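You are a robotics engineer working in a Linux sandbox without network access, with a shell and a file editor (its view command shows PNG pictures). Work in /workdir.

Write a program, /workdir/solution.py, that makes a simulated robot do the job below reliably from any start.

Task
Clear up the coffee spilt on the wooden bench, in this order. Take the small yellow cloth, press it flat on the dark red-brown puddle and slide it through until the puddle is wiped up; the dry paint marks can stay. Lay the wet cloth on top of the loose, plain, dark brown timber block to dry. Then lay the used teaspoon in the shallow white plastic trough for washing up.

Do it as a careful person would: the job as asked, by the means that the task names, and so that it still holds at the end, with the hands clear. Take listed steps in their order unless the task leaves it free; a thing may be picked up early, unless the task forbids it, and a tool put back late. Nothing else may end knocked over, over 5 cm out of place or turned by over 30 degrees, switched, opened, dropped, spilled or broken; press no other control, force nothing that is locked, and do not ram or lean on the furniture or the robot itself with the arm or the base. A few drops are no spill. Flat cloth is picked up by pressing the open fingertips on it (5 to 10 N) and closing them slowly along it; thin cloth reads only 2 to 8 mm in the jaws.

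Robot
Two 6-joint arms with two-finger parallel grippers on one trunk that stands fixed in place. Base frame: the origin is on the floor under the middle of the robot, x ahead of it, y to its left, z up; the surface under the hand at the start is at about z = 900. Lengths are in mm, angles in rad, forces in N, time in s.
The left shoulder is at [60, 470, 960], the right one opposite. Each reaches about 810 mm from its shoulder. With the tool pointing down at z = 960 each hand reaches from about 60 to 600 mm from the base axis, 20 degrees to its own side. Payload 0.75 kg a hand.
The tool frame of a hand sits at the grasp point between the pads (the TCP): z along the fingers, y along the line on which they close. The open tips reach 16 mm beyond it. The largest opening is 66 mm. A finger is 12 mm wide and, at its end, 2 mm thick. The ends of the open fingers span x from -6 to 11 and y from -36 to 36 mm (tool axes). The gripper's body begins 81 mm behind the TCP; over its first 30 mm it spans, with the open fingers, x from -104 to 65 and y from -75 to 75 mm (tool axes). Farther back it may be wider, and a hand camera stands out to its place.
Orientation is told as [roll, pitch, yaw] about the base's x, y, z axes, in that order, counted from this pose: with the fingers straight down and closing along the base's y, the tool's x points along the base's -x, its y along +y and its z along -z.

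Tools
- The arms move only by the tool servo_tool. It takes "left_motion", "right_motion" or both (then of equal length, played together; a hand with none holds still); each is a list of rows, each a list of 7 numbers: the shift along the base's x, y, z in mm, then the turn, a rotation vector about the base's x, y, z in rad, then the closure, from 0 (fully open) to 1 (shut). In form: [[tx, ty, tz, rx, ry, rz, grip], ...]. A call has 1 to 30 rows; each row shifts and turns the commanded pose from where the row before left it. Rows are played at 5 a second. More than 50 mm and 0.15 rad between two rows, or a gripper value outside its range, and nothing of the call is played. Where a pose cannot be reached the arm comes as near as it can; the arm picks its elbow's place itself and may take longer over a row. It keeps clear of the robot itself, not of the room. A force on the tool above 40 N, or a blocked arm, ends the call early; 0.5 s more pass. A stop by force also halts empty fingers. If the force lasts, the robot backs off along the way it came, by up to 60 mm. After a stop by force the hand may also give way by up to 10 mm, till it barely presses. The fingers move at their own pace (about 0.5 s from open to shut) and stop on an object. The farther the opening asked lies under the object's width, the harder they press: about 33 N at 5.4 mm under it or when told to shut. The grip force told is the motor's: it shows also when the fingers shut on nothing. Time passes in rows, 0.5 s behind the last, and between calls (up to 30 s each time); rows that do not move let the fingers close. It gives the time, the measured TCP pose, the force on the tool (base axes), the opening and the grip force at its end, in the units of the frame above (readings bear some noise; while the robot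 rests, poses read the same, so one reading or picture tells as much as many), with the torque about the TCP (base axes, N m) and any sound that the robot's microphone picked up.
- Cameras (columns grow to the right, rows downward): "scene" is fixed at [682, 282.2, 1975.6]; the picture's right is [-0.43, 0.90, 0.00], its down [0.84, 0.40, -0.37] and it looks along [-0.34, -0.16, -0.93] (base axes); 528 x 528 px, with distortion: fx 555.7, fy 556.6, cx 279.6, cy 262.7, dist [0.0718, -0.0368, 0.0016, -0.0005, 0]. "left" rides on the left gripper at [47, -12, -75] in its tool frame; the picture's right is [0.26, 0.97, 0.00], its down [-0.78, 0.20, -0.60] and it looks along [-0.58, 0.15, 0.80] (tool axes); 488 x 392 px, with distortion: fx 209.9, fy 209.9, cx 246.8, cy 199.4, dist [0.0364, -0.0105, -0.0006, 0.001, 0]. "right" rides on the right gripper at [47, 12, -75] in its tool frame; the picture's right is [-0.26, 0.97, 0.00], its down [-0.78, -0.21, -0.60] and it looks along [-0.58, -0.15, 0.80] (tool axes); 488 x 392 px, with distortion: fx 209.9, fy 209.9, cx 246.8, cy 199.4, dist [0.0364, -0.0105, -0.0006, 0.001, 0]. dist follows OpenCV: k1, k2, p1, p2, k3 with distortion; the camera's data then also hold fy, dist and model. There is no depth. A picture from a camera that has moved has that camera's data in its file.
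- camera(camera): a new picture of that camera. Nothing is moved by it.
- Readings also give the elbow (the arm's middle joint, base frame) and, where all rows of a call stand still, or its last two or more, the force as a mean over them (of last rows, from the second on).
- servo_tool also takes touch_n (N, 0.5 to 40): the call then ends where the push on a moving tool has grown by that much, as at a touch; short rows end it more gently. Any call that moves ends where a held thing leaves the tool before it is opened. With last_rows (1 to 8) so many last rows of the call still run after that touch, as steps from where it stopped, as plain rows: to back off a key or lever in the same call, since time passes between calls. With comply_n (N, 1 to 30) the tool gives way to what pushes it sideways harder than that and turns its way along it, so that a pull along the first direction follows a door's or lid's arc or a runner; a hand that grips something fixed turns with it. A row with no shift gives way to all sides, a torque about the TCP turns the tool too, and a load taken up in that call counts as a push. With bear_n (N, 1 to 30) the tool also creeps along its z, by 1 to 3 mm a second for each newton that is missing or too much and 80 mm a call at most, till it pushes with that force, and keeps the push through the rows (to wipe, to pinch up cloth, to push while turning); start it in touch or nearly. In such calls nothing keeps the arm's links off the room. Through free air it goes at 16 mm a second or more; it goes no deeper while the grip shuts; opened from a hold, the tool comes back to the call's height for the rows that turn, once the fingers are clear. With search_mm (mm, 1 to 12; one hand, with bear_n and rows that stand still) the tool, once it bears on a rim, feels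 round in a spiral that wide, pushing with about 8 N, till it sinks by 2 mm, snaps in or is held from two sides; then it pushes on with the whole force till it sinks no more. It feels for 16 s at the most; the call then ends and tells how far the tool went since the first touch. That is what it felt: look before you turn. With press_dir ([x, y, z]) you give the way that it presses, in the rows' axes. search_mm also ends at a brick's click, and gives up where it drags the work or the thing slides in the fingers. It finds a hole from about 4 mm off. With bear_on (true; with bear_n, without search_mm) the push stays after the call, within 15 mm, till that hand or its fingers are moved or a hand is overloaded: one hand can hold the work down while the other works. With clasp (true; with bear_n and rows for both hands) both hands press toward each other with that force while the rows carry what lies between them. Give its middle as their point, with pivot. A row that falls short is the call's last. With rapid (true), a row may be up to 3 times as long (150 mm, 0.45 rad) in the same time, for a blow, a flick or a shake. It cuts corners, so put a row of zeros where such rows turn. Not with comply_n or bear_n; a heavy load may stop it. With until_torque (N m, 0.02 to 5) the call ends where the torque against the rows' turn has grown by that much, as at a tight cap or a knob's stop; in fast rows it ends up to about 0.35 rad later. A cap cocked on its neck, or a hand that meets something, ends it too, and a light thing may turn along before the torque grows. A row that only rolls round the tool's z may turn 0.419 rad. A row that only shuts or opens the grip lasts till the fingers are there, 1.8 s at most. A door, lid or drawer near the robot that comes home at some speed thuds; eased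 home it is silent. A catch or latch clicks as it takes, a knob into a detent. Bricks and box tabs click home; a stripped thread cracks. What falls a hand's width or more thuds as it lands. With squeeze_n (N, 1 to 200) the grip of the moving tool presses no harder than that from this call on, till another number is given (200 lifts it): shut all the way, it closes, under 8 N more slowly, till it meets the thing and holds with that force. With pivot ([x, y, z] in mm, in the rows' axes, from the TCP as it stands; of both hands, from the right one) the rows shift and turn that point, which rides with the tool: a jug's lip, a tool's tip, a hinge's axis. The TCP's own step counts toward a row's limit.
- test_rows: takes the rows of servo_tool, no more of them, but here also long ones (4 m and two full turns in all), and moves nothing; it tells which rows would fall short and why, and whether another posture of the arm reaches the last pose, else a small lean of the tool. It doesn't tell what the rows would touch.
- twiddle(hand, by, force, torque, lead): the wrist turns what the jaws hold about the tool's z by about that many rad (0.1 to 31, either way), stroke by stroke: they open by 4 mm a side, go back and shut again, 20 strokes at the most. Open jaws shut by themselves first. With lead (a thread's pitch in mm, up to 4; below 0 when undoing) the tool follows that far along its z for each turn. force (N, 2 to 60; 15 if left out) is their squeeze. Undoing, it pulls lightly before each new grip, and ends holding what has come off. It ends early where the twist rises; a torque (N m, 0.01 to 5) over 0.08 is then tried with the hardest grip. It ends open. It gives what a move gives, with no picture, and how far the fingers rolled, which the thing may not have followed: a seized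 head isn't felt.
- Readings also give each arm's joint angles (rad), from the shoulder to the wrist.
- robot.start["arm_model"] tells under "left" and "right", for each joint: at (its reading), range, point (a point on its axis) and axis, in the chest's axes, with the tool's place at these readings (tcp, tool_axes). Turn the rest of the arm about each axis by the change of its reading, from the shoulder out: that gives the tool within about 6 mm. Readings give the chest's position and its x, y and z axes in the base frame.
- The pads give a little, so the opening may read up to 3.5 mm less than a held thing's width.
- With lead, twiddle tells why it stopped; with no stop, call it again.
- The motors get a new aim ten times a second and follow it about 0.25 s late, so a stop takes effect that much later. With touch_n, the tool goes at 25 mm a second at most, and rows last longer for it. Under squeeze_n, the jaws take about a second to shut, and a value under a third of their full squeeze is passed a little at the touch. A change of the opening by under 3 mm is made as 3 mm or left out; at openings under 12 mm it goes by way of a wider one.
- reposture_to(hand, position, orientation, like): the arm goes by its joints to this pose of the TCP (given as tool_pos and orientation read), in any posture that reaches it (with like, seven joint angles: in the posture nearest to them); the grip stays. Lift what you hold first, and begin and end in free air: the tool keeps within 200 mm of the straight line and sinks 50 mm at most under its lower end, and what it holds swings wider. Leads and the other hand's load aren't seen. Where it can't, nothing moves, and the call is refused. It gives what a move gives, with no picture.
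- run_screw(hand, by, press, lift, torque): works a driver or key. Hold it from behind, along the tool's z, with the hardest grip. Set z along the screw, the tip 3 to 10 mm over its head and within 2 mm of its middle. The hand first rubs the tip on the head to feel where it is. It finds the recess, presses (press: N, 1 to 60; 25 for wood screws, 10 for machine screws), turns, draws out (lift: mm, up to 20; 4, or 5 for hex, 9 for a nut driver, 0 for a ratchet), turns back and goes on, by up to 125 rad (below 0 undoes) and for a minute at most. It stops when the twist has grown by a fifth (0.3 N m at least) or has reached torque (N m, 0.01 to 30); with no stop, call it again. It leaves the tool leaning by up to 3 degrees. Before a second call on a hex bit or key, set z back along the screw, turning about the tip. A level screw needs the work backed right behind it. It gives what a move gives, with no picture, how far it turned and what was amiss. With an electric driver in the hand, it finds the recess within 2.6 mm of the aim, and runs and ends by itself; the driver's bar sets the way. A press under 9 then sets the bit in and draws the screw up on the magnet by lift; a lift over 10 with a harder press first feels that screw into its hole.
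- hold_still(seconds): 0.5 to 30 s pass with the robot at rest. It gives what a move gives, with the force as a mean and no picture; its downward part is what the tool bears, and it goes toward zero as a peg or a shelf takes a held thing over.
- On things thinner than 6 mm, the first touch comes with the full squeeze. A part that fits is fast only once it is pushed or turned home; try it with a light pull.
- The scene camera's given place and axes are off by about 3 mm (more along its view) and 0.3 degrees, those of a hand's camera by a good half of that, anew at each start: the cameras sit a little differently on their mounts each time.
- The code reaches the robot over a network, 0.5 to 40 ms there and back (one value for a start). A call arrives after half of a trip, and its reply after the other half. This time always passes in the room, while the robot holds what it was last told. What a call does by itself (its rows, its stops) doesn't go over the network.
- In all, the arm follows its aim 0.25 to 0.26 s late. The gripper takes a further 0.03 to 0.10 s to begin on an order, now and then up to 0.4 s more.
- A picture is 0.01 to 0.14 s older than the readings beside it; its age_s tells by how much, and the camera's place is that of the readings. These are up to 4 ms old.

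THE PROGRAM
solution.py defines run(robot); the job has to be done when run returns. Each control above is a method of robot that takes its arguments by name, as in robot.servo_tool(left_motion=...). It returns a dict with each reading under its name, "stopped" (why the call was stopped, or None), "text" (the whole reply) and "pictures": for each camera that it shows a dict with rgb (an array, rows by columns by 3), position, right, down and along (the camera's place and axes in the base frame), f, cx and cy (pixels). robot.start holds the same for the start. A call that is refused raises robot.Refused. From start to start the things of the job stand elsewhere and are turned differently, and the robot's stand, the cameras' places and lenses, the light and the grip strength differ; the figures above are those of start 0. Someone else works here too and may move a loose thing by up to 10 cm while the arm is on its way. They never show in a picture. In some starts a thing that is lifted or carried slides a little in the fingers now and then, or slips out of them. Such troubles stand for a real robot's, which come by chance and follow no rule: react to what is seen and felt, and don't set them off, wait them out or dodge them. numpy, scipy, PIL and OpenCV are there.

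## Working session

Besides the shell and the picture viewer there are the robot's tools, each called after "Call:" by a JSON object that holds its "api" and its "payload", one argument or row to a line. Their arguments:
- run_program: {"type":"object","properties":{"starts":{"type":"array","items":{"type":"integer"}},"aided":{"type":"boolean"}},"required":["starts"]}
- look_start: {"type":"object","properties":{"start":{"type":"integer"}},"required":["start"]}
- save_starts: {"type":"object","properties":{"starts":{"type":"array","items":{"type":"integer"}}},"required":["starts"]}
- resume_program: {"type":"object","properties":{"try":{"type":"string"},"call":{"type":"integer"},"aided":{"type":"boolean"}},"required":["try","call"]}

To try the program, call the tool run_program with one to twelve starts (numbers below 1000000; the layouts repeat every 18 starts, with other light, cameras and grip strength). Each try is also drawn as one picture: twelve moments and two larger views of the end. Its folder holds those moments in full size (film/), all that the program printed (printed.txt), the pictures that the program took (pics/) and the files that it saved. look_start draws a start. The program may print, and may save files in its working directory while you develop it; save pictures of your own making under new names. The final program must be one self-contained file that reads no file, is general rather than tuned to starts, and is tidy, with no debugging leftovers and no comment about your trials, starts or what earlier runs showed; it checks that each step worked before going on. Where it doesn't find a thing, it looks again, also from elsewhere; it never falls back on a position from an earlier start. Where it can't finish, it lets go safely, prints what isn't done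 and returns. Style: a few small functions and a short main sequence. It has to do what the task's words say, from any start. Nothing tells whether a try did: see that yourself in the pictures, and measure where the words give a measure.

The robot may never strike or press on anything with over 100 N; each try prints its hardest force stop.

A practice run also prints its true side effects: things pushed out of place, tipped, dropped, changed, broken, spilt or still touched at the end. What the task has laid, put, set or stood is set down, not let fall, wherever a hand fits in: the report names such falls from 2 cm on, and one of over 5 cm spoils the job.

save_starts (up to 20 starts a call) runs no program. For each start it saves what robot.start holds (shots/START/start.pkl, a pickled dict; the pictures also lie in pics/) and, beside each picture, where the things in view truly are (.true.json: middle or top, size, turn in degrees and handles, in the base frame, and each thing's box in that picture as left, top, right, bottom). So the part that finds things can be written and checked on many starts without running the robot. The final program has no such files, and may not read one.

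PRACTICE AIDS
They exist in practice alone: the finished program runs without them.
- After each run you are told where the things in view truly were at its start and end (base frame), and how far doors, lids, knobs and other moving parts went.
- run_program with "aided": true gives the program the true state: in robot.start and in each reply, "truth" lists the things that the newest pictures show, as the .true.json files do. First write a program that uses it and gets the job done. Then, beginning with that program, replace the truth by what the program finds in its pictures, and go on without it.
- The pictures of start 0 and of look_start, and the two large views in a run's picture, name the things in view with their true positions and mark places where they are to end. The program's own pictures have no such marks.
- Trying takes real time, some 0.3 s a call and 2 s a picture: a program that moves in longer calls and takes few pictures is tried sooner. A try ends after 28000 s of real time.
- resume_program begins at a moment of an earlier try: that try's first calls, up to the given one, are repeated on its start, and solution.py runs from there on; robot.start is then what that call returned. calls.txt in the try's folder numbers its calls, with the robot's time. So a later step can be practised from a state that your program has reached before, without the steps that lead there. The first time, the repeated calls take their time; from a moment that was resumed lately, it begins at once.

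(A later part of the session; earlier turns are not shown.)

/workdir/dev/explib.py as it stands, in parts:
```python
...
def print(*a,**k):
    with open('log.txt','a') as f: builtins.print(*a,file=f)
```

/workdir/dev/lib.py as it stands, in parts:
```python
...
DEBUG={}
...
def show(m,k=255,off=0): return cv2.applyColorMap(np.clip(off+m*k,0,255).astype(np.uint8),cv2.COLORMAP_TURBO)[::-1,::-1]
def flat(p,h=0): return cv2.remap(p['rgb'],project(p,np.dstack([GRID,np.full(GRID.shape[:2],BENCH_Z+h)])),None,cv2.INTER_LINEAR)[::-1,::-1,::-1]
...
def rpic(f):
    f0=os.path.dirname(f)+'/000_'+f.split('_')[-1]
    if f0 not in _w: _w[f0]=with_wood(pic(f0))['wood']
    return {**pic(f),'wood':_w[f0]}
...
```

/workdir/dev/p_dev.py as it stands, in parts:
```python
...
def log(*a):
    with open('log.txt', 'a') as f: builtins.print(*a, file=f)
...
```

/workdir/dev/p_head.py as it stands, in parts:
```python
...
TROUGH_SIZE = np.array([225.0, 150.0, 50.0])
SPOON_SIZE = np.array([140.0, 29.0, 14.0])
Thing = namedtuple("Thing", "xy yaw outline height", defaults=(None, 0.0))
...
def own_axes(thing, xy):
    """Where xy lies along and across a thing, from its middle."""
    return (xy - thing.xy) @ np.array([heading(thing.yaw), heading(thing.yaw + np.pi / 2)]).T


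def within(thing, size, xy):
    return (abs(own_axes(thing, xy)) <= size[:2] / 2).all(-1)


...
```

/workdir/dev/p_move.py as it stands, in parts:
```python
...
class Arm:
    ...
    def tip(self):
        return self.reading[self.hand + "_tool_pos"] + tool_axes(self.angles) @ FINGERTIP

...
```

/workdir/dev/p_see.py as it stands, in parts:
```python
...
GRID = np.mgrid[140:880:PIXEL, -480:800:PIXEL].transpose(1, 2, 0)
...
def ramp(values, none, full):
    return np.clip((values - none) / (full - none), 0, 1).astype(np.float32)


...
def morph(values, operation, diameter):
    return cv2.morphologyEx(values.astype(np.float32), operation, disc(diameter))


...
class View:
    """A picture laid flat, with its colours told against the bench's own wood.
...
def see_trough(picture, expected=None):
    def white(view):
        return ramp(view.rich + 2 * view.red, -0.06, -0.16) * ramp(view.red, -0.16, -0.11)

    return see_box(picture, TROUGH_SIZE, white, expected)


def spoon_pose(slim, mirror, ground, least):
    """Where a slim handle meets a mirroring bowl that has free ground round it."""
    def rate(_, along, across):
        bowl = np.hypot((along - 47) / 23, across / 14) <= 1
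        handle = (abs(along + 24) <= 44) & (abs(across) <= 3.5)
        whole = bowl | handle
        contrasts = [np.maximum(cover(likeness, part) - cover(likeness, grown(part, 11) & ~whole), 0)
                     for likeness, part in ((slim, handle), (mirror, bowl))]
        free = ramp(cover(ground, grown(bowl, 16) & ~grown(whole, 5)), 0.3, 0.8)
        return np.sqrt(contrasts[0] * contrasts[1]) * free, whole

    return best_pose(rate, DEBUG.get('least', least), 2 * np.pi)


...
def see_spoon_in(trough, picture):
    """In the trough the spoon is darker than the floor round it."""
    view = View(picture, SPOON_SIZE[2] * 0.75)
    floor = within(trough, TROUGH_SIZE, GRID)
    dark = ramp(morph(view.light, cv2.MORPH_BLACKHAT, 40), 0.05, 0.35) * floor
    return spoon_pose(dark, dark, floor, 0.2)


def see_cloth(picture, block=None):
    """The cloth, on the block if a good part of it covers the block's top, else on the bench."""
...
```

```bash
cd /workdir/dev; cat p_job.py; cat lib.py; cat sh.py; cat trun.py
```

```text
# ---------------------------------------------------------------- the job

ATTEMPTS = 8
PINCH_SPAN = 74.0
STROKE = 110.0
SPOON_LEAN = 0.38
SPOON_OPENING = 32.0


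def pinch_place(arm, cloth, block):
    """Where and at which yaw the open fingertips land on two edges of the cloth, nearest to its middle.

    Pinched from its edges, the cloth comes up with all its layers. On the block, the fingers
    close along the block's length, so that both stay on its top.
    """
    if cloth.height:
        xy = cloth.outline[within(block, BLOCK_SIZE - 20, cloth.outline)].mean(0)
        return xy, arm.facing(xy, block.yaw + np.pi / 2)
    options = []
    for yaw in arm.outward(cloth.xy) + np.radians(np.arange(-50, 51, 3)):
        along, across = own_axes(Thing(cloth.xy, yaw), cloth.outline).T
        for back in range(0, int(-along.min()), 2):
            band = across[abs(along + back) < 2]
            if len(band) and np.ptp(band) <= DEBUG.get('span', PINCH_SPAN):
                xy = cloth.xy - back * heading(yaw) + (band.min() + band.max()) / 2 * heading(yaw + np.pi / 2)
                beyond_reach = arm.least_lean(above(xy, 20), yaw) > MOST_LEAN
                options.append((distance(xy, cloth.xy) + 100 * beyond_reach, xy, yaw))
                break
    return min(options, key=lambda option: option[0], default=(0, cloth.xy, arm.outward(cloth.xy)))[1:]


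def over_cloth(arm, cloth, block, back, height, **options):
    xy, yaw = pinch_place(arm, cloth, block)
    lean = min(arm.least_lean(above(xy, cloth.height + 20), yaw), MOST_LEAN)
    arm.go(above(xy - back * heading(yaw), cloth.height + height), leaning(lean, yaw), **options)


def take_cloth(station, block=None):
    arm = station.left
    cloth = station.find("cloth", see_cloth, block)
    arm.jaws(OPENING)
    for _ in range(3):
        over_cloth(arm, cloth, block, 30, 95, leeway=20)
        over_cloth(arm, cloth, block, 15, 50, leeway=8)
        cloth, earlier = see_cloth(arm.look(), block) or cloth, cloth
        if distance(cloth.xy, earlier.xy) < 25:
            break
    over_cloth(arm, cloth, block, 0, 20, step=12)
    arm.press(DEBUG.get('pinch', 6), 20)
    arm.take(12, bear_n=DEBUG.get('pinch', 6), press_dir=DOWN, squeeze_n=200)
    arm.shift([*(-15 * heading(arm.angles[2])), 50], step=10)
    arm.go(above(arm.tip[:2] - 45 * heading(arm.angles[2]), cloth.height + 100), arm.angles, leeway=20)


def loose_things(picture):
    """The points of the bench that the block, the spoon and the trough take up."""
    things = see_block(picture), see_spoon(picture), see_trough(picture)
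    return np.vstack([np.empty((0, 2))] + [thing.outline for thing in things if thing])


def wipe(arm, xy, things):
    """Strokes side by side through xy, all one way with the cloth trailing, along the clearest line."""
    turn = max(np.radians(np.arange(-110, 111, 10)),
               key=lambda turn: min(clearance(Thing(xy, arm.outward(xy) + turn), 140, things), 80) - 3 * abs(turn))
    yaw = arm.outward(xy) + turn
    for lane in (0, 15, -15, 0):
        start = xy + 42 * heading(yaw) + lane * heading(yaw + np.pi / 2)
        arm.go(above(start + 35 * heading(yaw), 85), leaning(0, yaw), leeway=15)
        arm.go(above(start, 16), leaning(0, yaw), step=15, leeway=10)
        arm.press(4, 0)
        arm.shift([*(-STROKE * heading(yaw)), 0], step=10, bear_n=4, press_dir=DOWN)
        arm.rise(85)


def wipe_up_puddle(station):
    puddle = wet = station.find("puddle", see_puddle)
    for attempt in range(ATTEMPTS):
        with suppress(Upset):
            things = loose_things(station.overview())
            if not station.left.holding:
                take_cloth(station)
            wipe(station.left, wet.xy, things)
            wet = see_smears(station.overview(), puddle, things, least=25 + 40 * attempt)
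            if not wet:
                return
    raise Stuck("coffee is left on the bench")


def line_up(arm, see, box, back, height):
    """Look at the near end of the block or the trough from above, and follow it if it has been moved."""
    for _ in range(3):
        yaw = arm.facing(box.xy, box.yaw)
        arm.go(above(box.xy - back * heading(yaw), height), leaning(0, yaw), leeway=15)
        box, earlier = see(arm.look(), box) or box, box
        if distance(box.xy, earlier.xy) < 25:
            break
    return box


def lay_cloth(arm, block):
    top = BLOCK_SIZE[2]
    block = line_up(arm, see_block, block, 45, top + 95)
    yaw = arm.facing(block.xy, block.yaw)
    xy = block.xy - 10 * heading(yaw)
    arm.go(above(xy, top + 95), leaning(0, yaw), leeway=8)
    arm.go(above(xy, top + 20), leaning(0, yaw), step=12, leeway=6)
    arm.press(2, 35)
    if arm.height < top - 10:
        raise Upset("the block is not under the cloth")
    arm.go(above(xy, top + 12), leaning(0, yaw), step=10, leeway=6)
    arm.let_go(60)


def lies_on(block, cloth):
    middle = BLOCK_SIZE - (60, 30, 0)
    return cloth and cloth.height and within(block, middle, cloth.xy)


def put_cloth_on_block(station):
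    block = None
    for _ in range(ATTEMPTS):
        with suppress(Upset):
            block = station.find("block", see_block, block)
            if not station.left.holding:
                if lies_on(block, station.find("cloth", see_cloth, block)):
                    return
                take_cloth(station, block)
            lay_cloth(station.left, block)
    raise Stuck("the cloth does not stay on the block")


def spoon_grip(arm, spoon):
    """Where the arm takes the spoon's handle, and the lean and yaw for it."""
    xy = spoon.xy - 8 * heading(spoon.yaw)
    yaw = arm.facing(xy, spoon.yaw)
    return xy, arm.least_lean(above(xy, 40), yaw), yaw


def hover(arm, xy, lean, yaw, gap, **options):
    """The fingers point at a spot just short of xy from a gap away, so the hand's camera has xy in full view."""
    angles = leaning(lean, yaw)
    arm.go(above(xy, 0) + tool_axes(angles) @ (22, 0, -gap), angles, **options)


def take_spoon(arm, spoon, mistaken):
    yaw = arm.outward(spoon.xy)
    arm.jaws(OPENING)
    hover(arm, spoon.xy, min(arm.least_lean(above(spoon.xy, 110), yaw), 0.6), yaw, 125, leeway=20)
    seen = see_spoon(arm.look())
    if not seen:
        mistaken.append(spoon.xy)
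        raise Upset("that is no spoon")
    arm.jaws(SPOON_OPENING)
    for gaps in (90, 42), (42,), (42,):
        if not seen or distance(seen.xy, spoon.xy) > 35 or spoon_grip(arm, seen)[1] > MOST_LEAN:
            break
        spoon = seen
        for gap in gaps:
            hover(arm, *spoon_grip(arm, spoon), gap, leeway=gap / 6)
        seen = see_spoon(arm.look())
        if seen and distance(seen.xy, spoon.xy) < 15 and abs(wrap(seen.yaw - spoon.yaw, np.pi)) < 0.2:
            return close_on_spoon(arm, seen)
    raise Upset("the spoon has been moved")


def close_on_spoon(arm, spoon):
    """A light squeeze holds the flat handle by its edges; a hard one would flip it."""
    xy, lean, yaw = spoon_grip(arm, spoon)
    arm.go(above(xy, 18), leaning(min(lean, MOST_LEAN), yaw), step=12, leeway=3)
    arm.press(2, 20)
    arm.take(3, squeeze_n=10)
    arm.shift([0, 0, 0], step=1)
    if arm.width > 12:
        arm.let_go(SPOON_OPENING)
        raise Upset("the fingers missed the handle")
    arm.rise(80)


def spoon_angles(arm, place):
    """The tool angles at which the held spoon lies level along a place's axis."""
    return leaning(min(-arm.taken_from[1][1], SPOON_LEAN), arm.facing(place.xy, place.yaw))


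def lay_spoon(arm, place, clear_height):
    """Down gently from the height at which it may meet something; let go only on the ground."""
    angles = spoon_angles(arm, place)
    arm.go(above(place.xy, 85), angles, leeway=8)
    arm.go(above(place.xy, clear_height), angles, step=12, leeway=6)
    arm.press(3, clear_height)
    if arm.height > 25:
        raise Upset("something is in the spoon's way")
    arm.let_go(SPOON_OPENING - 4)


def handover_place(giver, taker, picture, things):
    """A bare spot of the bench from which the taker can have a spoon that the giver has laid there."""
    bare = morph(View(picture).wood, cv2.MORPH_CLOSE, 40) > 0
    taken = np.vstack([GRID[~bare & grown(bare, 4)], things])
    options = []
    for xy in GRID[::6, ::6][bare[::6, ::6]]:
        if all(distance(xy, arm.shoulder[:2]) < 660 for arm in (giver, taker)):
            for turn in (0, 0.3, -0.3):
                place = Thing(xy, taker.outward(xy) + turn)
                lean = taker.least_lean(above(xy, 40), place.yaw)
                if lean < SPOON_LEAN - 0.06 and giver.least_lean(above(xy, 60), giver.facing(xy, place.yaw)) == 0:
                    options.append((min(clearance(place, SPOON_SIZE[0], taken), 45) - 80 * lean - abs(turn), place))
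    if not options:
        raise Stuck("there is no room to pass the spoon from one hand to the other")
    return max(options, key=lambda option: option[0])[1]


def serves(arm, trough):
    return arm.least_lean(above(trough.xy, 85), arm.facing(trough.xy, trough.yaw)) == 0


def put_spoon_in_trough(station):
    """The hand that reaches the spoon best takes it, and passes it on if the trough is beyond its reach."""
    trough, mistaken = None, []
    for _ in range(ATTEMPTS + 2):
        with suppress(Upset):
            trough = station.find("trough", see_trough, trough)
            picture = station.overview()
            arm = next((arm for arm in station.arms if arm.holding), None)
            if not arm:
                if see_spoon_in(trough, picture):
                    return
                spoon = station.find("spoon", see_spoon, mistaken)
                arm = min(station.arms, key=lambda arm: spoon_grip(arm, spoon)[1] + SPOON_LEAN * (not serves(arm, trough)))
                take_spoon(arm, spoon, mistaken)
            if serves(arm, trough):
                lay_spoon(arm, line_up(arm, see_trough, trough, 80, 95), TROUGH_SIZE[2] + 15)
            else:
                other = station.right if arm is station.left else station.left
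                lay_spoon(arm, handover_place(arm, other, picture, trough.outline), 25)
    raise Stuck("the spoon is not in the trough")


STEPS = (("wiping up the puddle", wipe_up_puddle),
         ("laying the cloth on the block", put_cloth_on_block),
         ("laying the spoon in the trough", put_spoon_in_trough))


def run(robot):
    station = Station(robot)
    for number, (_, step) in enumerate(STEPS):
        try:
            step(station)
        except (Stuck, Upset, robot.Refused) as why:
            print(f"Stopped, as {why}. Not done: " + "; ".join(name for name, _ in STEPS[number:]))
            break
    for arm in station.arms:
        with suppress(Upset, robot.Refused):
            arm.put_back()
            arm.park()
import sys,glob,json,os,time
from om import pic
from base import load,truth
DEBUG={}
exec(open('/workdir/dev/p_head.py').read()+open('/workdir/dev/p_see.py').read())
np.set_printoptions(precision=2,suppress=True,linewidth=200)
NAMES={'tack cloth':'cloth','dark timber offcut':'block','teaspoon':'spoon','paste trough':'trough'}
def runpics(run,cam=None):
    for d in sorted(glob.glob(f'/workdir/runs/{run}*')):
        if not os.path.exists(d+'/pics.json'): continue
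        known={}
        files=[f for f in sorted(glob.glob(d+'/pics/*.png')) if not os.path.basename(f).startswith('000')]
        for e,f in zip(json.load(open(d+'/pics.json')),files):
            e['n']=int(os.path.basename(f)[:3])
            now={NAMES[t['name']]:{'centre':t.get('top'),**t} for t in e.get('truth') or [] if t['name'] in NAMES and ('centre' in t or 'top' in t) and 'moves' not in t}
            known.update(now)
            if os.path.exists(f) and (cam is None or e['camera'] in cam): yield d.split('/')[-1],e['n'],f,dict(known),e
def show(m,k=255,off=0): return cv2.applyColorMap(np.clip(off+m*k,0,255).astype(np.uint8),cv2.COLORMAP_TURBO)[::-1,::-1]
def flat(p,h=0): return cv2.remap(p['rgb'],project(p,np.dstack([GRID,np.full(GRID.shape[:2],BENCH_Z+h)])),None,cv2.INTER_LINEAR)[::-1,::-1,::-1]
class Fake:
    def __init__(s,p,name): s.start={'pictures':{name:p}}
def with_wood(p,p0=None): return {**p,'wood':Camera(Fake(p0 or p,'c'),'c').wood}
_w={}
def rpic(f):
    f0=os.path.dirname(f)+'/000_'+f.split('_')[-1]
    if f0 not in _w: _w[f0]=with_wood(pic(f0))['wood']
    return {**pic(f),'wood':_w[f0]}
FIND={'block':(see_block,180),'trough':(see_trough,180),'spoon':(see_spoon,360),'cloth':(see_cloth,90),'puddle':(see_puddle,360)}
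_bp=best_pose
def best_pose(rate,least,turn):
    fp=[0,None]
    def r2(*a):
        s,f=rate(*a)
        if DEBUG.get('true') is not None:
            m=np.where(distance(GRID,DEBUG['true'][:2])>130,s,0); 
            if m.max()>fp[0]: fp[:]=[float(m.max()),GRID[np.unravel_index(m.argmax(),m.shape)]]
        return s,f
    r=_bp(r2,least,turn); DEBUG['fp']=fp; return r
import sys,glob,cv2,numpy as np
from lib import *
from base import ortho
# sh.py cols run:n[@x,y,z] ...   hand pictures as they are, scene pictures as a flat crop
cols=int(sys.argv[1]); ims=[]
for a in sys.argv[2:]:
    spec,_,at=a.partition('@'); run,n=spec.split(':'); r,s=run.split('_')
    f=glob.glob(f'/workdir/runs/{int(r):03d}_start{s}/pics/{int(n):03d}_*.png')[0]
    if at:
        x,y,z=map(float,at.split(',')); im=ortho(pic(f),900+z,x-125,x+125,y-156,y+156,1.0)[:,:,::-1].copy()
    else: im=cv2.resize(cv2.imread(f),(312,250),interpolation=cv2.INTER_AREA)
    cv2.putText(im,spec,(3,14),0,0.45,(0,255,255),1); ims.append(im)
while len(ims)%cols: ims.append(ims[0]*0)
cv2.imwrite('m.png',np.vstack([np.hstack(ims[i:i+cols]) for i in range(0,len(ims),cols)]))
from lib import *
from multiprocessing import Pool
cv2.setNumThreads(1)
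DEBUG['least']=0.05
# trun.py run name cams [nmin nmax]
name=sys.argv[2]; cams=sys.argv[3].split(',')
def one(a):
    run,n,f,t,e=a; p=rpic(f); fn,per=FIND[name]; tt=t[name]; DEBUG['true']=tt['centre']
    if e['camera']!='scene' and distance(p['position'][:2],tt['centre'][:2])>(130 if name in('block','trough') else 220): return ''
    th=lambda k: Thing(np.array(t[k]['centre'][:2])+[6,-6],np.radians(t[k]['yaw']))
    hand=e['camera']!='scene'
    if name=='cloth' and tt['centre'][2]>975: return ''
    if hand and name in('block','trough'): p['rgb']=p['rgb'][:152]
    r=fn(p,th('block')) if name=='cloth' else fn(p,th(name)) if (hand or name=='block' and t['cloth']['centre'][2]>930) and name!='spoon' else fn(p)
    s='%s:%d%s '%(run.split('start')[1],n,e['camera'][0])
    if name in('cloth','spoon'): s+='z%d '%(tt['centre'][2]-900)
    if r is None: return s+'None'
    d=r.xy-tt['centre'][:2]; s+='(%d,%d) %d°'%(*d,wrap(np.degrees(r.yaw)-tt.get('yaw',0),per))
    if name=='cloth': return s+' a%d'%(4*len(r.outline))
    return s+' %.2f fp%.2f'%(DEBUG['score'],DEBUG['fp'][0])+('@%d,%d'%tuple(DEBUG['fp'][1]) if DEBUG['fp'][0]>0.25 else '')
L=list(runpics(sys.argv[1],cams))
if len(sys.argv)>4:
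    by={}
    for a in L: by.setdefault(a[0],[]).append(a)
    L=[v[int(i)] for v in by.values() for i in sys.argv[4].split(',') if -len(v)<=int(i)<len(v)]
print(name,' | '.join(x for x in Pool(2).map(one,L) if x))
```

```bash
cd /workdir/dev; ls ../runs; ls ../runs/011_start0/pics | grep png | tail -8; ls ../runs/007*/pics | grep png | tail -8; for s in 1 2 5 8; do ls ../runs/012_start$s/pics | grep png | tail -1; grep "TRUE trough" ../runs/012_start$s/log.txt | head -1; done; grep "TRUE trough" ../runs/011_start0/log.txt | head -2; cat base.py | head -50; cat om.py
```

```text
002_start0
003_start0
003_start5
003_start6
003_start7
004_start5
005_start7
006_start5
007_start5
011_start0
011_start12
011_start3
011_start4
011_start8
011_start9
012_start1
012_start2
012_start5
012_start8
013_start1
013_start4
013_start9
109_right.png
112_right.png
114_right.png
119_right.png
122_right.png
123_scene.png
129_right.png
133_scene.png
115_right.png
116_scene.png
119_right.png
120_scene.png
126_right.png
129_right.png
131_right.png
133_scene.png
190_scene.png
      TRUE trough [366, -94] -165.0 
076_scene.png
      TRUE trough [331, -68] 170.0 
078_scene.png
      TRUE trough [359, -217] 18.0 
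077_scene.png
      TRUE trough [348, -79] 84.0 
      TRUE trough [324, -263, 925] -45.0 0 
import numpy as np, cv2, pickle, json
from scipy.spatial.transform import Rotation as Rot
DOWN=np.diag([-1.,1.,-1.])
def rot_of(rpy): return Rot.from_euler('xyz',rpy).as_matrix()@DOWN
def rpy_of(R): return Rot.from_matrix(R@DOWN).as_euler('xyz')
def pose(r,h): return np.array(r[h+'_tool_pos'],float),rot_of(r[h+'_orientation'])
def Kof(p): return np.array([[p['f'],0,p['cx']],[0,p.get('fy',p['f']),p['cy']],[0,0,1.]])
def Rof(p): return np.array([p['right'],p['down'],p['along']],float)
def project(p,X):
    X=np.asarray(X,float); c=(X-np.array(p['position']))@Rof(p).T
    x,y=c[...,0]/c[...,2],c[...,1]/c[...,2]
    k1,k2,p1,p2,k3=p['dist']; r2=x*x+y*y; g=1+r2*(k1+r2*(k2+r2*k3))
    u=x*g+2*p1*x*y+p2*(r2+2*x*x); v=y*g+p1*(r2+2*y*y)+2*p2*x*y
    return np.stack([u*p['f']+p['cx'],v*p.get('fy',p['f'])+p['cy']],-1)
def ortho(p,z,x0,x1,y0,y1,res):
    xs=np.arange(x1,x0,-res); ys=np.arange(y1,y0,-res)
    X,Y=np.meshgrid(xs,ys,indexing='ij')
    uv=project(p,np.stack([X,Y,np.full_like(X,z,dtype=float)],-1)).astype(np.float32)
    return cv2.remap(p['rgb'],uv[...,0],uv[...,1],cv2.INTER_CUBIC)
def load(s): return pickle.load(open(f'/workdir/shots/{s}/start.pkl','rb'))
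def truth(s):
    seen={}
    for c in ['scene','left','right']:
        for t in json.load(open(f'/workdir/shots/{s}/pics/000_{c}.true.json'))['things']:
            if 'centre' in t and 'moves' not in t: seen.setdefault(t['name'],t)
    return seen
import sys,glob,json,os,cv2,numpy as np
sys.path.insert(0,'/workdir/dev')
from base import *
def pic(f):
    p=json.load(open(f[:-4]+'.json')); p['rgb']=cv2.imread(f)[:,:,::-1].copy(); return p
if __name__=='__main__':
    # om.py run cols x0 x1 y0 y1 res z patterns
    run=sys.argv[1]; cols=int(sys.argv[2]); x0,x1,y0,y1,res,z=map(float,sys.argv[3:9]); ims=[]
    for pat in sys.argv[9:]:
        for f in sorted(glob.glob(f'/workdir/runs/{run}*/pics/{pat}.png')):
            im=ortho(pic(f),z,x0,x1,y0,y1,res)[:,:,::-1].copy()
            cv2.putText(im,f.split('/')[3].split('start')[1]+':'+os.path.basename(f)[:-4],(3,14),0,0.45,(0,255,255),1); ims.append(im)
    while len(ims)%cols: ims.append(ims[0]*0)
    out=np.vstack([np.hstack(ims[i:i+cols]) for i in range(0,len(ims),cols)]); cv2.imwrite('/workdir/dev/o.png',out); print(out.shape)
```

```bash
cd /workdir/dev; python3 sh.py 4 12_1:190@366,-94,10 12_2:76@331,-68,10 12_5:78@359,-217,10 12_8:77@348,-79,10 11_0:133@324,-263,10 11_0:129 7_5:133@359,-217,10 7_5:131 && echo ok
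```

```text
ok
```

View /workdir/dev/m.png

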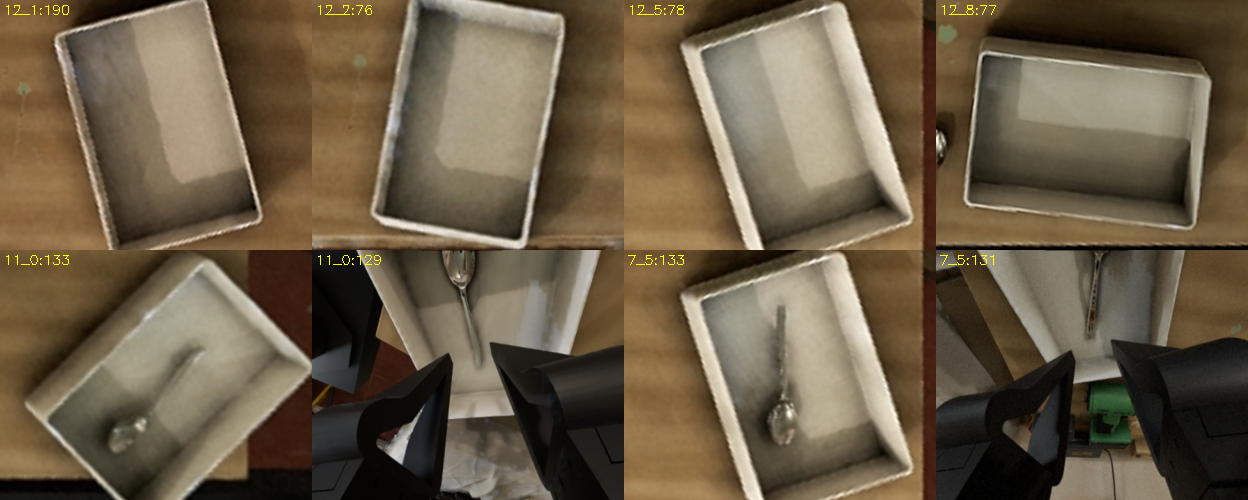

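```bash
cd /workdir/dev; python3 - <<'E'
import re
s=open('p_see.py').read()
s=s.replace('''    """In the trough the spoon is darker than the floor round it."""
    view = View(picture, SPOON_SIZE[2] * 0.75)
    floor = within(trough, TROUGH_SIZE, GRID)
    dark = ramp(morph(view.light, cv2.MORPH_BLACKHAT, 40), 0.05, 0.35) * floor
    return spoon_pose(dark, dark, floor, 0.2)''','''    """In the trough the spoon is darker than the floor round it; so are the creases along the walls."""
    view = View(picture, SPOON_SIZE[2] * 0.75)
    dark = ramp(morph(view.light, cv2.MORPH_BLACKHAT, 40), 0.05, 0.35) * within(trough, TROUGH_SIZE - (36, 50, 0), GRID)
    return spoon_pose(dark, dark, within(trough, TROUGH_SIZE, GRID), 0.2)''')
open('p_see.py','w').write(s)
E
cat > tin.py <<'E'
from lib import *
from multiprocessing import Pool
cv2.setNumThreads(1)
def one(f):
    p=rpic(f); DEBUG.pop('least',None); t=see_trough(p)
    if not t: return f[14:]+' notrough'
    DEBUG['least']=0.01; r=see_spoon_in(t,p)
    return '%s %.2f %s'%(f[14:].replace('/pics','').replace('_scene.png',''),DEBUG['score'],None if r is None else own_axes(t,r.xy).round())
L=[]
for pat in sys.argv[1:]:
    for d in sorted(glob.glob(f'/workdir/runs/{pat}*')):
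        fs=sorted(glob.glob(d+'/pics/*_scene.png'))
        L+=[fs[-1]]+([fs[-2]] if len(fs)>2 else [])
print(' | '.join(Pool(2).map(one,L)))
E
python3 tin.py 007 011 012
```

```text
multiprocessing.pool.RemoteTraceback: 
"""
Traceback (most recent call last):
  File "/workdir/dev/tin.py", line 5, in one
    p=rpic(f); DEBUG.pop('least',None); t=see_trough(p)
  File "/workdir/dev/lib.py", line 26, in rpic
    if f0 not in _w: _w[f0]=with_wood(pic(f0))['wood']
                                      ~~~^^^^
  File "/workdir/dev/om.py", line 5, in pic
    p=json.load(open(f[:-4]+'.json')); p['rgb']=cv2.imread(f)[:,:,::-1].copy(); return p
                ~~~~^^^^^^^^^^^^^^^^
FileNotFoundError: [Errno 2] No such file or directory: '/workdir/runs/007_start5/pics/000_scene.json'
"""

The above exception was the direct cause of the following exception:

Traceback (most recent call last):
  File "/workdir/dev/tin.py", line 14, in <module>
    print(' | '.join(Pool(2).map(one,L)))
                     ~~~~~~~~~~~^^^^^^^
FileNotFoundError: [Errno 2] No such file or directory: '/workdir/runs/007_start5/pics/000_scene.json'
```

```bash
cd /workdir/dev; sed -i "s|    if f0 not in _w: _w\[f0\]=|    if not os.path.exists(f0): f0=f\n    if f0 not in _w: _w[f0]=|" lib.py; python3 tin.py 007 011 012 2>&1 | tail -3
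```

```text
007_start5/133 0.46 [15. 12.] | 007_start5/120 0.48 [ 87. -14.] | 011_start0/133 0.41 [-8.  3.] | 011_start0/123 0.16 [91. 23.] | 011_start12/089 0.39 [ 90. -10.] | 011_start12/088 0.39 [ 90. -10.] | 011_start3/117 0.29 [ 91. -16.] | 011_start3/082 0.24 [90. 19.] | 011_start4/116 0.40 [ 89. -14.] | 011_start4/079 0.41 [ 89. -12.] | 011_start8/132 0.47 [21. 46.] | 011_start8/095 0.48 [21. 46.] | 011_start9/081 0.51 [-25. -44.] | 011_start9/080 0.52 [-25. -44.] | 012_start1/190 0.29 [-91.  18.] | 012_start1/189 0.29 [-91.  16.] | 012_start2/076 0.39 [ 89. -16.] | 012_start2/075 0.38 [28. 43.] | 012_start5/078 0.37 [-91. -16.] | 012_start5/077 0.37 [-91. -16.] | 012_start8/077 0.47 [21. 46.] | 012_start8/076 0.47 [21. 46.]
```

```bash
cd /workdir/dev; python3 - <<'E'
s=open('p_see.py').read()
s=s.replace('''    """In the trough the spoon is darker than the floor round it; so are the creases along the walls."""
    view = View(picture, SPOON_SIZE[2] * 0.75)
    dark = ramp(morph(view.light, cv2.MORPH_BLACKHAT, 40), 0.05, 0.35) * within(trough, TROUGH_SIZE - (36, 50, 0), GRID)
    return spoon_pose(dark, dark, within(trough, TROUGH_SIZE, GRID), 0.2)''','''    """In the middle of the trough, away from the creases along its walls, only the spoon is dark."""
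    view = View(picture, SPOON_SIZE[2] * 0.75)
    dark = ramp(morph(view.light, cv2.MORPH_BLACKHAT, 40), 0.05, 0.35)
    middle = within(trough, TROUGH_SIZE - (130, 90, 0), GRID)
    return spoon_pose(dark, dark, within(trough, TROUGH_SIZE, GRID), 0.22, middle)''')
s=s.replace("def spoon_pose(slim, mirror, ground, least):","def spoon_pose(slim, mirror, ground, least, where=True):")
s=s.replace("contrasts[1]) * free, whole","contrasts[1]) * free * where, whole")
open('p_see.py','w').write(s)
E
python3 tin.py 007 011 012 2>&1 | tail -3
```

```text
007_start5/133 0.41 [-6. 24.] | 007_start5/120 0.18 [ 45. -30.] | 011_start0/133 0.41 [-8.  3.] | 011_start0/123 0.17 [ 40. -28.] | 011_start12/089 0.11 [ 46. -30.] | 011_start12/088 0.11 [ 46. -30.] | 011_start3/117 0.07 [47. 29.] | 011_start3/082 0.04 [47. 29.] | 011_start4/116 0.13 [ 44. -29.] | 011_start4/079 0.14 [ 46. -29.] | 011_start8/132 0.12 [-47.  29.] | 011_start8/095 0.12 [-47.  29.] | 011_start9/081 0.15 [38.  7.] | 011_start9/080 0.14 [40.  7.] | 012_start1/190 0.03 [-46.  28.] | 012_start1/189 0.03 [-8.  0.] | 012_start2/076 0.08 [-43.  30.] | 012_start2/075 0.07 [-43.  30.] | 012_start5/078 0.10 [-47.  30.] | 012_start5/077 0.11 [-47.  30.] | 012_start8/077 0.11 [-47.  29.] | 012_start8/076 0.12 [-47.  29.]
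```

```bash
cd /workdir/dev; sed -i 's/GRID), 0.22, middle)/GRID), 0.25, middle)/' p_see.py; cat e7.py; head -40 ../runs/013_start1/log.txt; head -32 ../runs/012_start1/log.txt | cut -c1-170
```

```text
def run(robot):
    station = Station(robot); arm = station.left; DEBUG['span'] = 60
    cloth = station.find("cloth", see_cloth, None)
    over_cloth(arm, cloth, None, 30, 95, leeway=20)
    over_cloth(arm, cloth, None, 15, 50, leeway=8)
    arm.look()
    over_cloth(arm, cloth, None, 15, 20, step=12)
    arm.press(6, 20); arm.look()
    for k in range(2):
        arm.shift([*(17 * heading(arm.angles[2])), 0], step=4, bear_n=6, press_dir=DOWN); arm.look()
    arm.take(12, bear_n=6, press_dir=DOWN, squeeze_n=200); arm.look()
    arm.shift([*(-15 * heading(arm.angles[2])), 50], step=10)
    arm.go(above(arm.tip[:2] - 45 * heading(arm.angles[2]), 100), arm.angles, leeway=20); arm.look()
== VARIANT {'span': 60, 'pinch': 6}
      TRUE cloth [721, 171, 902] 907.0 0.28 spread 5 low 901
      TRUE block [273, 330, 922] -95.0 0 
      TRUE spoon [292, 136, 907] 105.0 0 
      TRUE trough [366, -94] -165.0 
1 l t3 13 d [  5 387  33] -> [ 326  693 1120] [-1  0 40] F [-12 -10 -12] w 66.0 g 0.0 
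2 r t8 22 d [  43 -657   36] -> [ 326 -695 1125] [  1   0 -40] F [-10  10 -12] w 66.0 g 0.1 
3 PIC 1 scene ['overview', 'pictures', 'find']
   SAW see_cloth [724. 165.] 0° h0 a9220 0.00
4 l t13 21 d [ 349 -469 -128] -> [682 226 988] [ -1 -44 -53] F [-29   6  -5] w 66.0 g 0.1 
5 l t14 2 d [ 10 -18 -38] -> [692 206 955] [  1 -45 -54] F [-5  1  3] w 66.0 g 0.1 
6 PIC 2 left ['look', 'run', 'run']
7 l t15 3 d [  0   1 -35] -> [693 206 922] [  0 -45 -54] F [ 5 -1  5] w 66.0 g 0.0 
8 l t18 12 d [0 0 0] -> [695 206 897] [  0 -45 -54] F [12  0 12] w 65.4 g 0.1 bear_n=6 
9 PIC 3 left ['look', 'run', 'run']
10 l t20 5 d [ 10 -14   0] -> [708 201 897] [  1 -46 -53] F [-31  12   7] w 65.7 g 0.0 bear_n=6 
11 PIC 4 left ['look', 'run', 'run']
      TRUE cloth [727, 168, 902] 910.0 0.27 spread 5 low 901
12 l t21 5 d [ 10 -14   0] -> [720 192 897] [  1 -46 -53] F [-30  14   8] w 65.7 g 0.1 bear_n=6 
13 PIC 5 left ['look', 'run', 'run']
      TRUE cloth [740, 161, 902] 911.0 0.27 spread 5 low 901
14 l t30 12 d [0 0 0] -> [723 191 897] [  2 -47 -54] F [14  2 15] w 3.9 g 5.8 bear_n=6 squeeze_n=200 
15 PIC 6 left ['look', 'run', 'run']
      TRUE cloth [750, 165, 904] 920.0 0.23 spread 7 low 901
16 l t32 6 d [-9 12 50] -> [704 192 897] [ -2 -43 -53] F [36 -8 -2] w 3.9 g 6.3 
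17 l t33 4 d [-27  36 103] -> [679 223 994] [ -3 -43 -52] F [ 2 -1 -7] w 3.9 g 6.1 
18 PIC 7 left ['look', 'run', 'run']
      TRUE cloth [689, 211, 971] 1016.0 0.14 spread 39 low 933
== VARIANT {'span': 60, 'pinch': 6}
      TRUE cloth [721, 171, 902] 907.0 0.28 spread 5 low 901
      TRUE block [273, 330, 922] -95.0 0 
      TRUE spoon [292, 136, 907] 105.0 0 
      TRUE trough [366, -94] -165.0 
1 l t3 13 d [  5 387  33] -> [ 326  693 1121] [-1  0 40] F [-12 -10 -12] w 66.0 g 0.0 
2 r t8 22 d [  43 -657   36] -> [ 326 -695 1125] [  1   0 -40] F [-10  10 -12] w 66.0 g 0.1 
3 PIC 1 scene ['overview', 'pictures', 'find']
   SAW see_puddle [406. 199.] 0° h0 a1836 0.00
4 PIC 2 scene ['overview', 'wipe_up_puddle', 'run']
   SAW see_block [278. 324.] 84° h0 a11220 0.63
   SAW see_spoon [296. 132.] 108° h0 a1624 0.57
   SAW see_trough [368. -98.] 16° h0 a33748 0.75
== take_cloth
5 PIC 3 scene ['overview', 'pictures', 'find']
   SAW see_cloth [724. 164.] 0° h0 a9144 0.00
6 l t14 1 d [0 0 0] -> [ 327  695 1122] [-1  0 40] F [-5 -5 -5] w 66.0 g 0.0 
7 l t18 21 d [ 337 -485 -129] -> [670 212 987] [  0 -37 -38] F [-28   9  -8] w 66.0 g 0.0 
8 l t20 2 d [ 13 -14 -37] -> [682 197 949] [  0 -37 -39] F [-25   9  -2] w 66.0 g 0.1 
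9 PIC 4 left ['look', 'take_cloth', 'g']
   SAW see_cloth [704. 179.] 0° h0 a6356 0.00
10 l t21 2 d [-19  23  46] -> [665 217 966] [ -1 -34 -46] F [-1  0 -7] w 66.0 g 0.1 
11 l t22 1 d [-3  3 29] -> [663 218 997] [  0 -35 -47] F [23 -7  2] w 66.0 g 0.0 
12 l t23 2 d [  9  -9 -47] -> [671 212 977] [  2 -37 -48] F [13 -4  7] w 66.0 g 0.1 
13 l t23 1 d [  1  -4 -26] -> [670 210 953] [  0 -36 -47] F [-28   9  -5] w 66.0 g 0.1 
14 PIC 5 left ['look', 'take_cloth', 'g']
   SAW see_cloth [701. 185.] 0° h0 a6128 0.00
15 l t24 3 d [ 13  -4 -33] -> [680 203 919] [  0 -37 -53] F [-29   7  -2] w 66.0 g 0.1 
16 l t25 1 d [4 2 1] -> [685 204 920] [  0 -38 -53] F [-31  10  -4] w 66.0 g 0.0 
17 l t28 12 d [0 0 0] -> [688 204 897] [  0 -39 -53] F [13 -3 13] w 65.1 g 0.1 bear_n=6 
18 l t32 12 d [0 0 0] -> [696 213 897] [  2 -40 -53] F [12  0 12] w 1.5 g 30.6 bear_n=6 squeeze_n=200 
19 l t34 6 d [-9 12 50] -> [677 216 903] [ -1 -37 -52] F [ 32 -10  -3] w 1.5 g 31.3 
```

```bash
cd /workdir/dev; cat > tc.py <<'E'
from lib import *
import re
ims=[]
for s in (1,4,9):
    d=f'/workdir/runs/013_start{s}'; L=open(d+'/log.txt').read()
    m=re.search(r'-> \[ *(\d+) +(\d+) +(\d+)\] \[ *(-?\d+) +(-?\d+) +(-?\d+)\].*bear_n=6',L); tip=np.array(list(map(float,m.groups()[:3]))); yaw=np.radians(float(m.group(6)))
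    fs=[f for f in sorted(glob.glob(d+'/pics/*.png')) if '000_' not in f]
    print(s,tip,re.search('TRUE cloth.*',L).group(0))
    for name,f,dz in (('scene',fs[0],0),('hover',fs[1],0),('hover-z',fs[1],tip[2]-903),('contact',fs[2],tip[2]-903)):
        p=rpic(f); p['position']=np.subtract(p['position'],(0,0,dz)); c=see_cloth(p)
        a,b=own_axes(Thing(tip[:2],yaw),c.outline).T
        band=b[abs(a)<2]; band2=b[abs(a-10)<2]
        print('   %-8s'%name,c.xy.round(),'area',4*len(a),'near corner %.0f'%a.min(),'band',(band.min().round(),band.max().round()) if len(band) else None,'band+10',(band2.min().round(),band2.max().round()) if len(band2) else None)
        im=flat(p,6).copy(); i=((tip[:2]-GRID[0,0])/2).astype(int); r,cc=im.shape[0]-1-i[0],im.shape[1]-1-i[1]
        im=cv2.resize(im[r-65:r+35,cc-40:cc+60],(300,300)); cv2.circle(im,(120,195),3,(0,0,255),-1); ims.append(im)
cv2.imwrite('m.png',np.vstack([np.hstack(ims[i:i+4]) for i in range(0,12,4)]))
E
python3 tc.py
```

```text
1 [695. 206. 897.] TRUE cloth [721, 171, 902] 907.0 0.28 spread 5 low 901
   scene    [724. 165.] area 9220 near corner -12 band (np.float64(-25.0), np.float64(12.0)) band+10 (np.float64(-31.0), np.float64(25.0))
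   hover    [699. 189.] area 5356 near corner -30 band (np.float64(-45.0), np.float64(32.0)) band+10 (np.float64(-52.0), np.float64(43.0))
   hover-z  [704. 183.] area 6168 near corner -26 band (np.float64(-39.0), np.float64(25.0)) band+10 (np.float64(-49.0), np.float64(40.0))Traceback (most recent call last):
  File "/workdir/dev/tc.py", line 11, in <module>
    a,b=own_axes(Thing(tip[:2],yaw),c.outline).T
                                    ^^^^^^^^^
AttributeError: 'NoneType' object has no attribute 'outline'
```

```bash
cd /workdir/dev; sed -i 's/c=see_cloth(p)$/c=see_cloth(p) or Thing(tip[:2],0,tip[None,:2])/' tc.py; python3 tc.py | sed 's/np.float64//g'; python3 - <<'E'
import cv2,glob,numpy as np
ims=[]
for s in (1,4,9):
    fs=[f for f in sorted(glob.glob(f'/workdir/runs/013_start{s}/pics/*.png')) if '000_' not in f]
    ims.append(np.hstack([cv2.resize(cv2.imread(f),(373,300)) for f in fs[1:3]]))
m=cv2.imread('m.png'); cv2.imwrite('m.png',np.hstack([m[:,300:],np.vstack(ims)]))
E
```

```text
1 [695. 206. 897.] TRUE cloth [721, 171, 902] 907.0 0.28 spread 5 low 901
   scene    [724. 165.] area 9220 near corner -12 band ((-25.0), (12.0)) band+10 ((-31.0), (25.0))
   hover    [699. 189.] area 5356 near corner -30 band ((-45.0), (32.0)) band+10 ((-52.0), (43.0))
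   hover-z  [704. 183.] area 6168 near corner -26 band ((-39.0), (25.0)) band+10 ((-49.0), (40.0))
   contact  [695. 206.] area 4 near corner 0 band ((0.0), (0.0)) band+10 None
4 [680. 158. 910.] TRUE cloth [721, 122, 902] 907.0 0.28 spread 5 low 901
   scene    [715. 123.] area 9032 near corner -11 band ((-18.0), (18.0)) band+10 ((-28.0), (28.0))
   hover    [717. 125.] area 8500 near corner -13 band ((-10.0), (21.0)) band+10 ((-20.0), (31.0))
   hover-z  [708. 132.] area 7116 near corner -18 band ((-18.0), (27.0)) band+10 ((-28.0), (40.0))
   contact  [680. 158.] area 4 near corner 0 band ((0.0), (0.0)) band+10 None
9 [671. 206. 904.] TRUE cloth [721, 172, 902] 907.0 0.28 spread 5 low 901
   scene    [711. 174.] area 8824 near corner -10 band ((-12.0), (19.0)) band+10 ((-25.0), (27.0))
   hover    [717. 171.] area 7860 near corner 0 band ((3.0), (12.0)) band+10 ((-12.0), (19.0))
   hover-z  [716. 171.] area 7720 near corner 0 band ((3.0), (12.0)) band+10 ((-12.0), (19.0))
   contact  [706. 178.] area 5916 near corner -7 band ((-9.0), (13.0)) band+10 ((-25.0), (20.0))
```

View /workdir/dev/m.png

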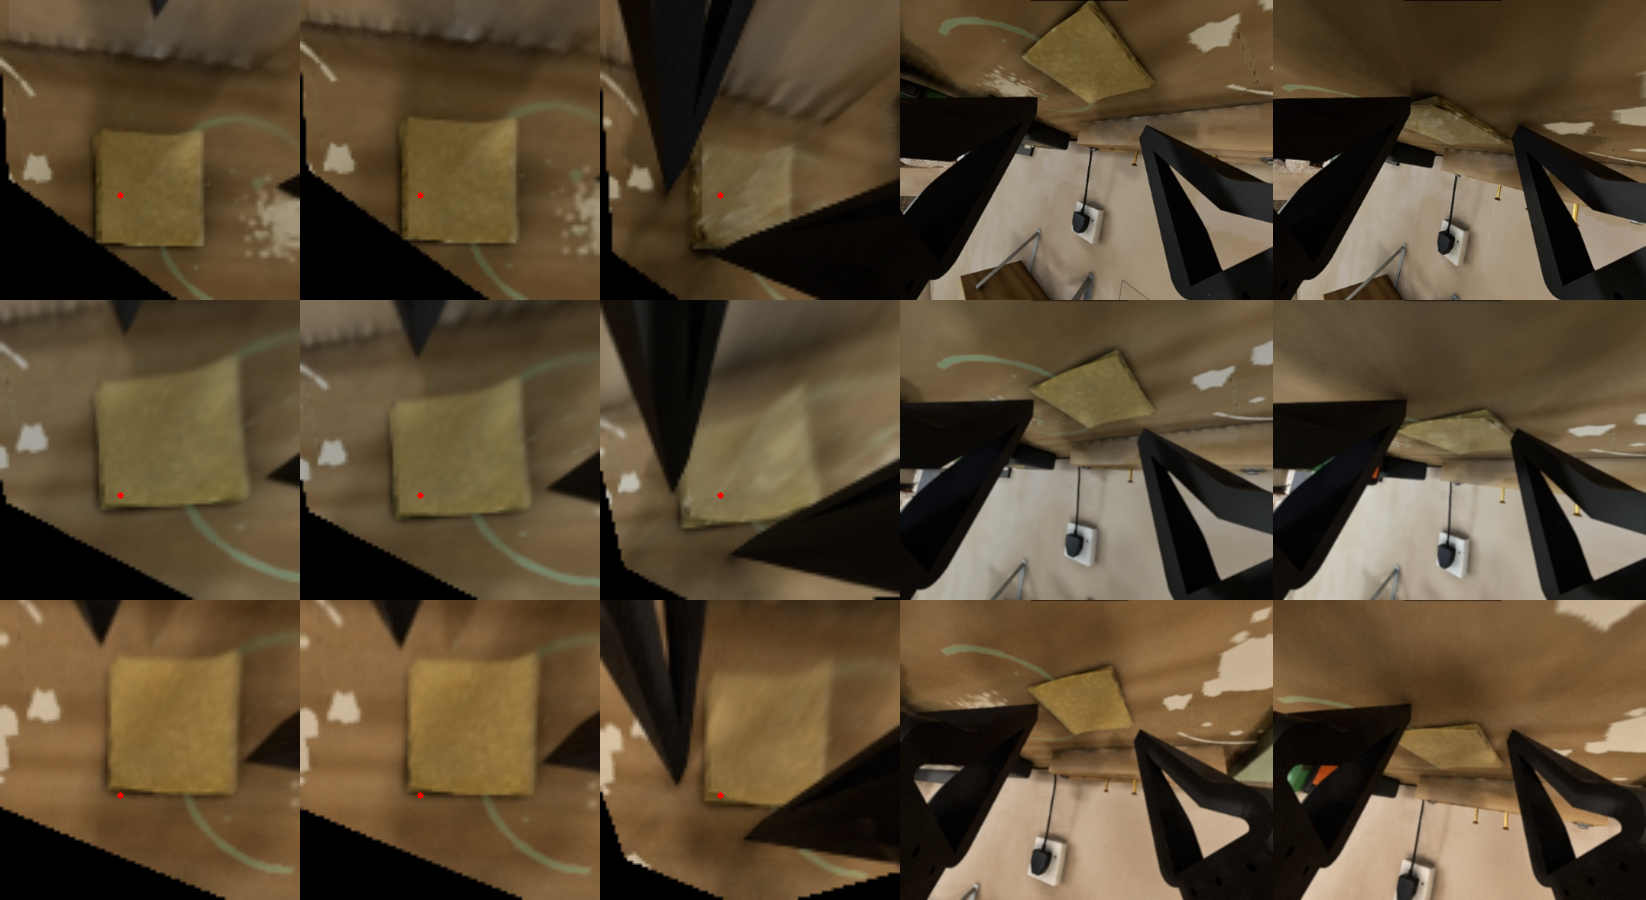

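```bash
cd /workdir/dev; cat > tc2.py <<'E'
from lib import *
import re
ims=[]
for s in (1,4,9):
    d=f'/workdir/runs/013_start{s}'; L=open(d+'/log.txt').read()
    m=re.search(r'-> \[ *(\d+) +(\d+) +(\d+)\] \[ *(-?\d+) +(-?\d+) +(-?\d+)\].*bear_n=6',L); tip=np.array(list(map(float,m.groups()[:3]))); yaw=np.radians(float(m.group(6)))
    fs=[f for f in sorted(glob.glob(d+'/pics/*.png')) if '000_' not in f]
    p=rpic(fs[2]); print(p['position'],tip,p['wood']); h=tip[2]-900+2; v=View(p,h)
    i=((tip[:2]-GRID[0,0])/2).astype(int); r,cc=GRID.shape[0]-1-i[0],GRID.shape[1]-1-i[1]
    for im in flat(p,h),show(v.light,100,128),show(v.rich,300,128),show(v.red,800,128),show(v.yellow):
        im=cv2.resize(im[r-55:r+35,cc-35:cc+55],(270,270),interpolation=0); cv2.circle(im,(105,165),3,(0,0,255),-1); ims.append(im)
cv2.imwrite('m.png',np.vstack([np.hstack(ims[i:i+5]) for i in range(0,15,5)]))
E
python3 tc2.py
```

```text
[627.2, 276.2, 929.2] [695. 206. 897.] [ 4.51  0.53 -0.  ]
[602.7, 215.5, 944.8] [680. 158. 910.] [ 4.67  0.37 -0.01]
[594.5, 250.6, 954.6] [671. 206. 904.] [4.68 0.52 0.03]
```

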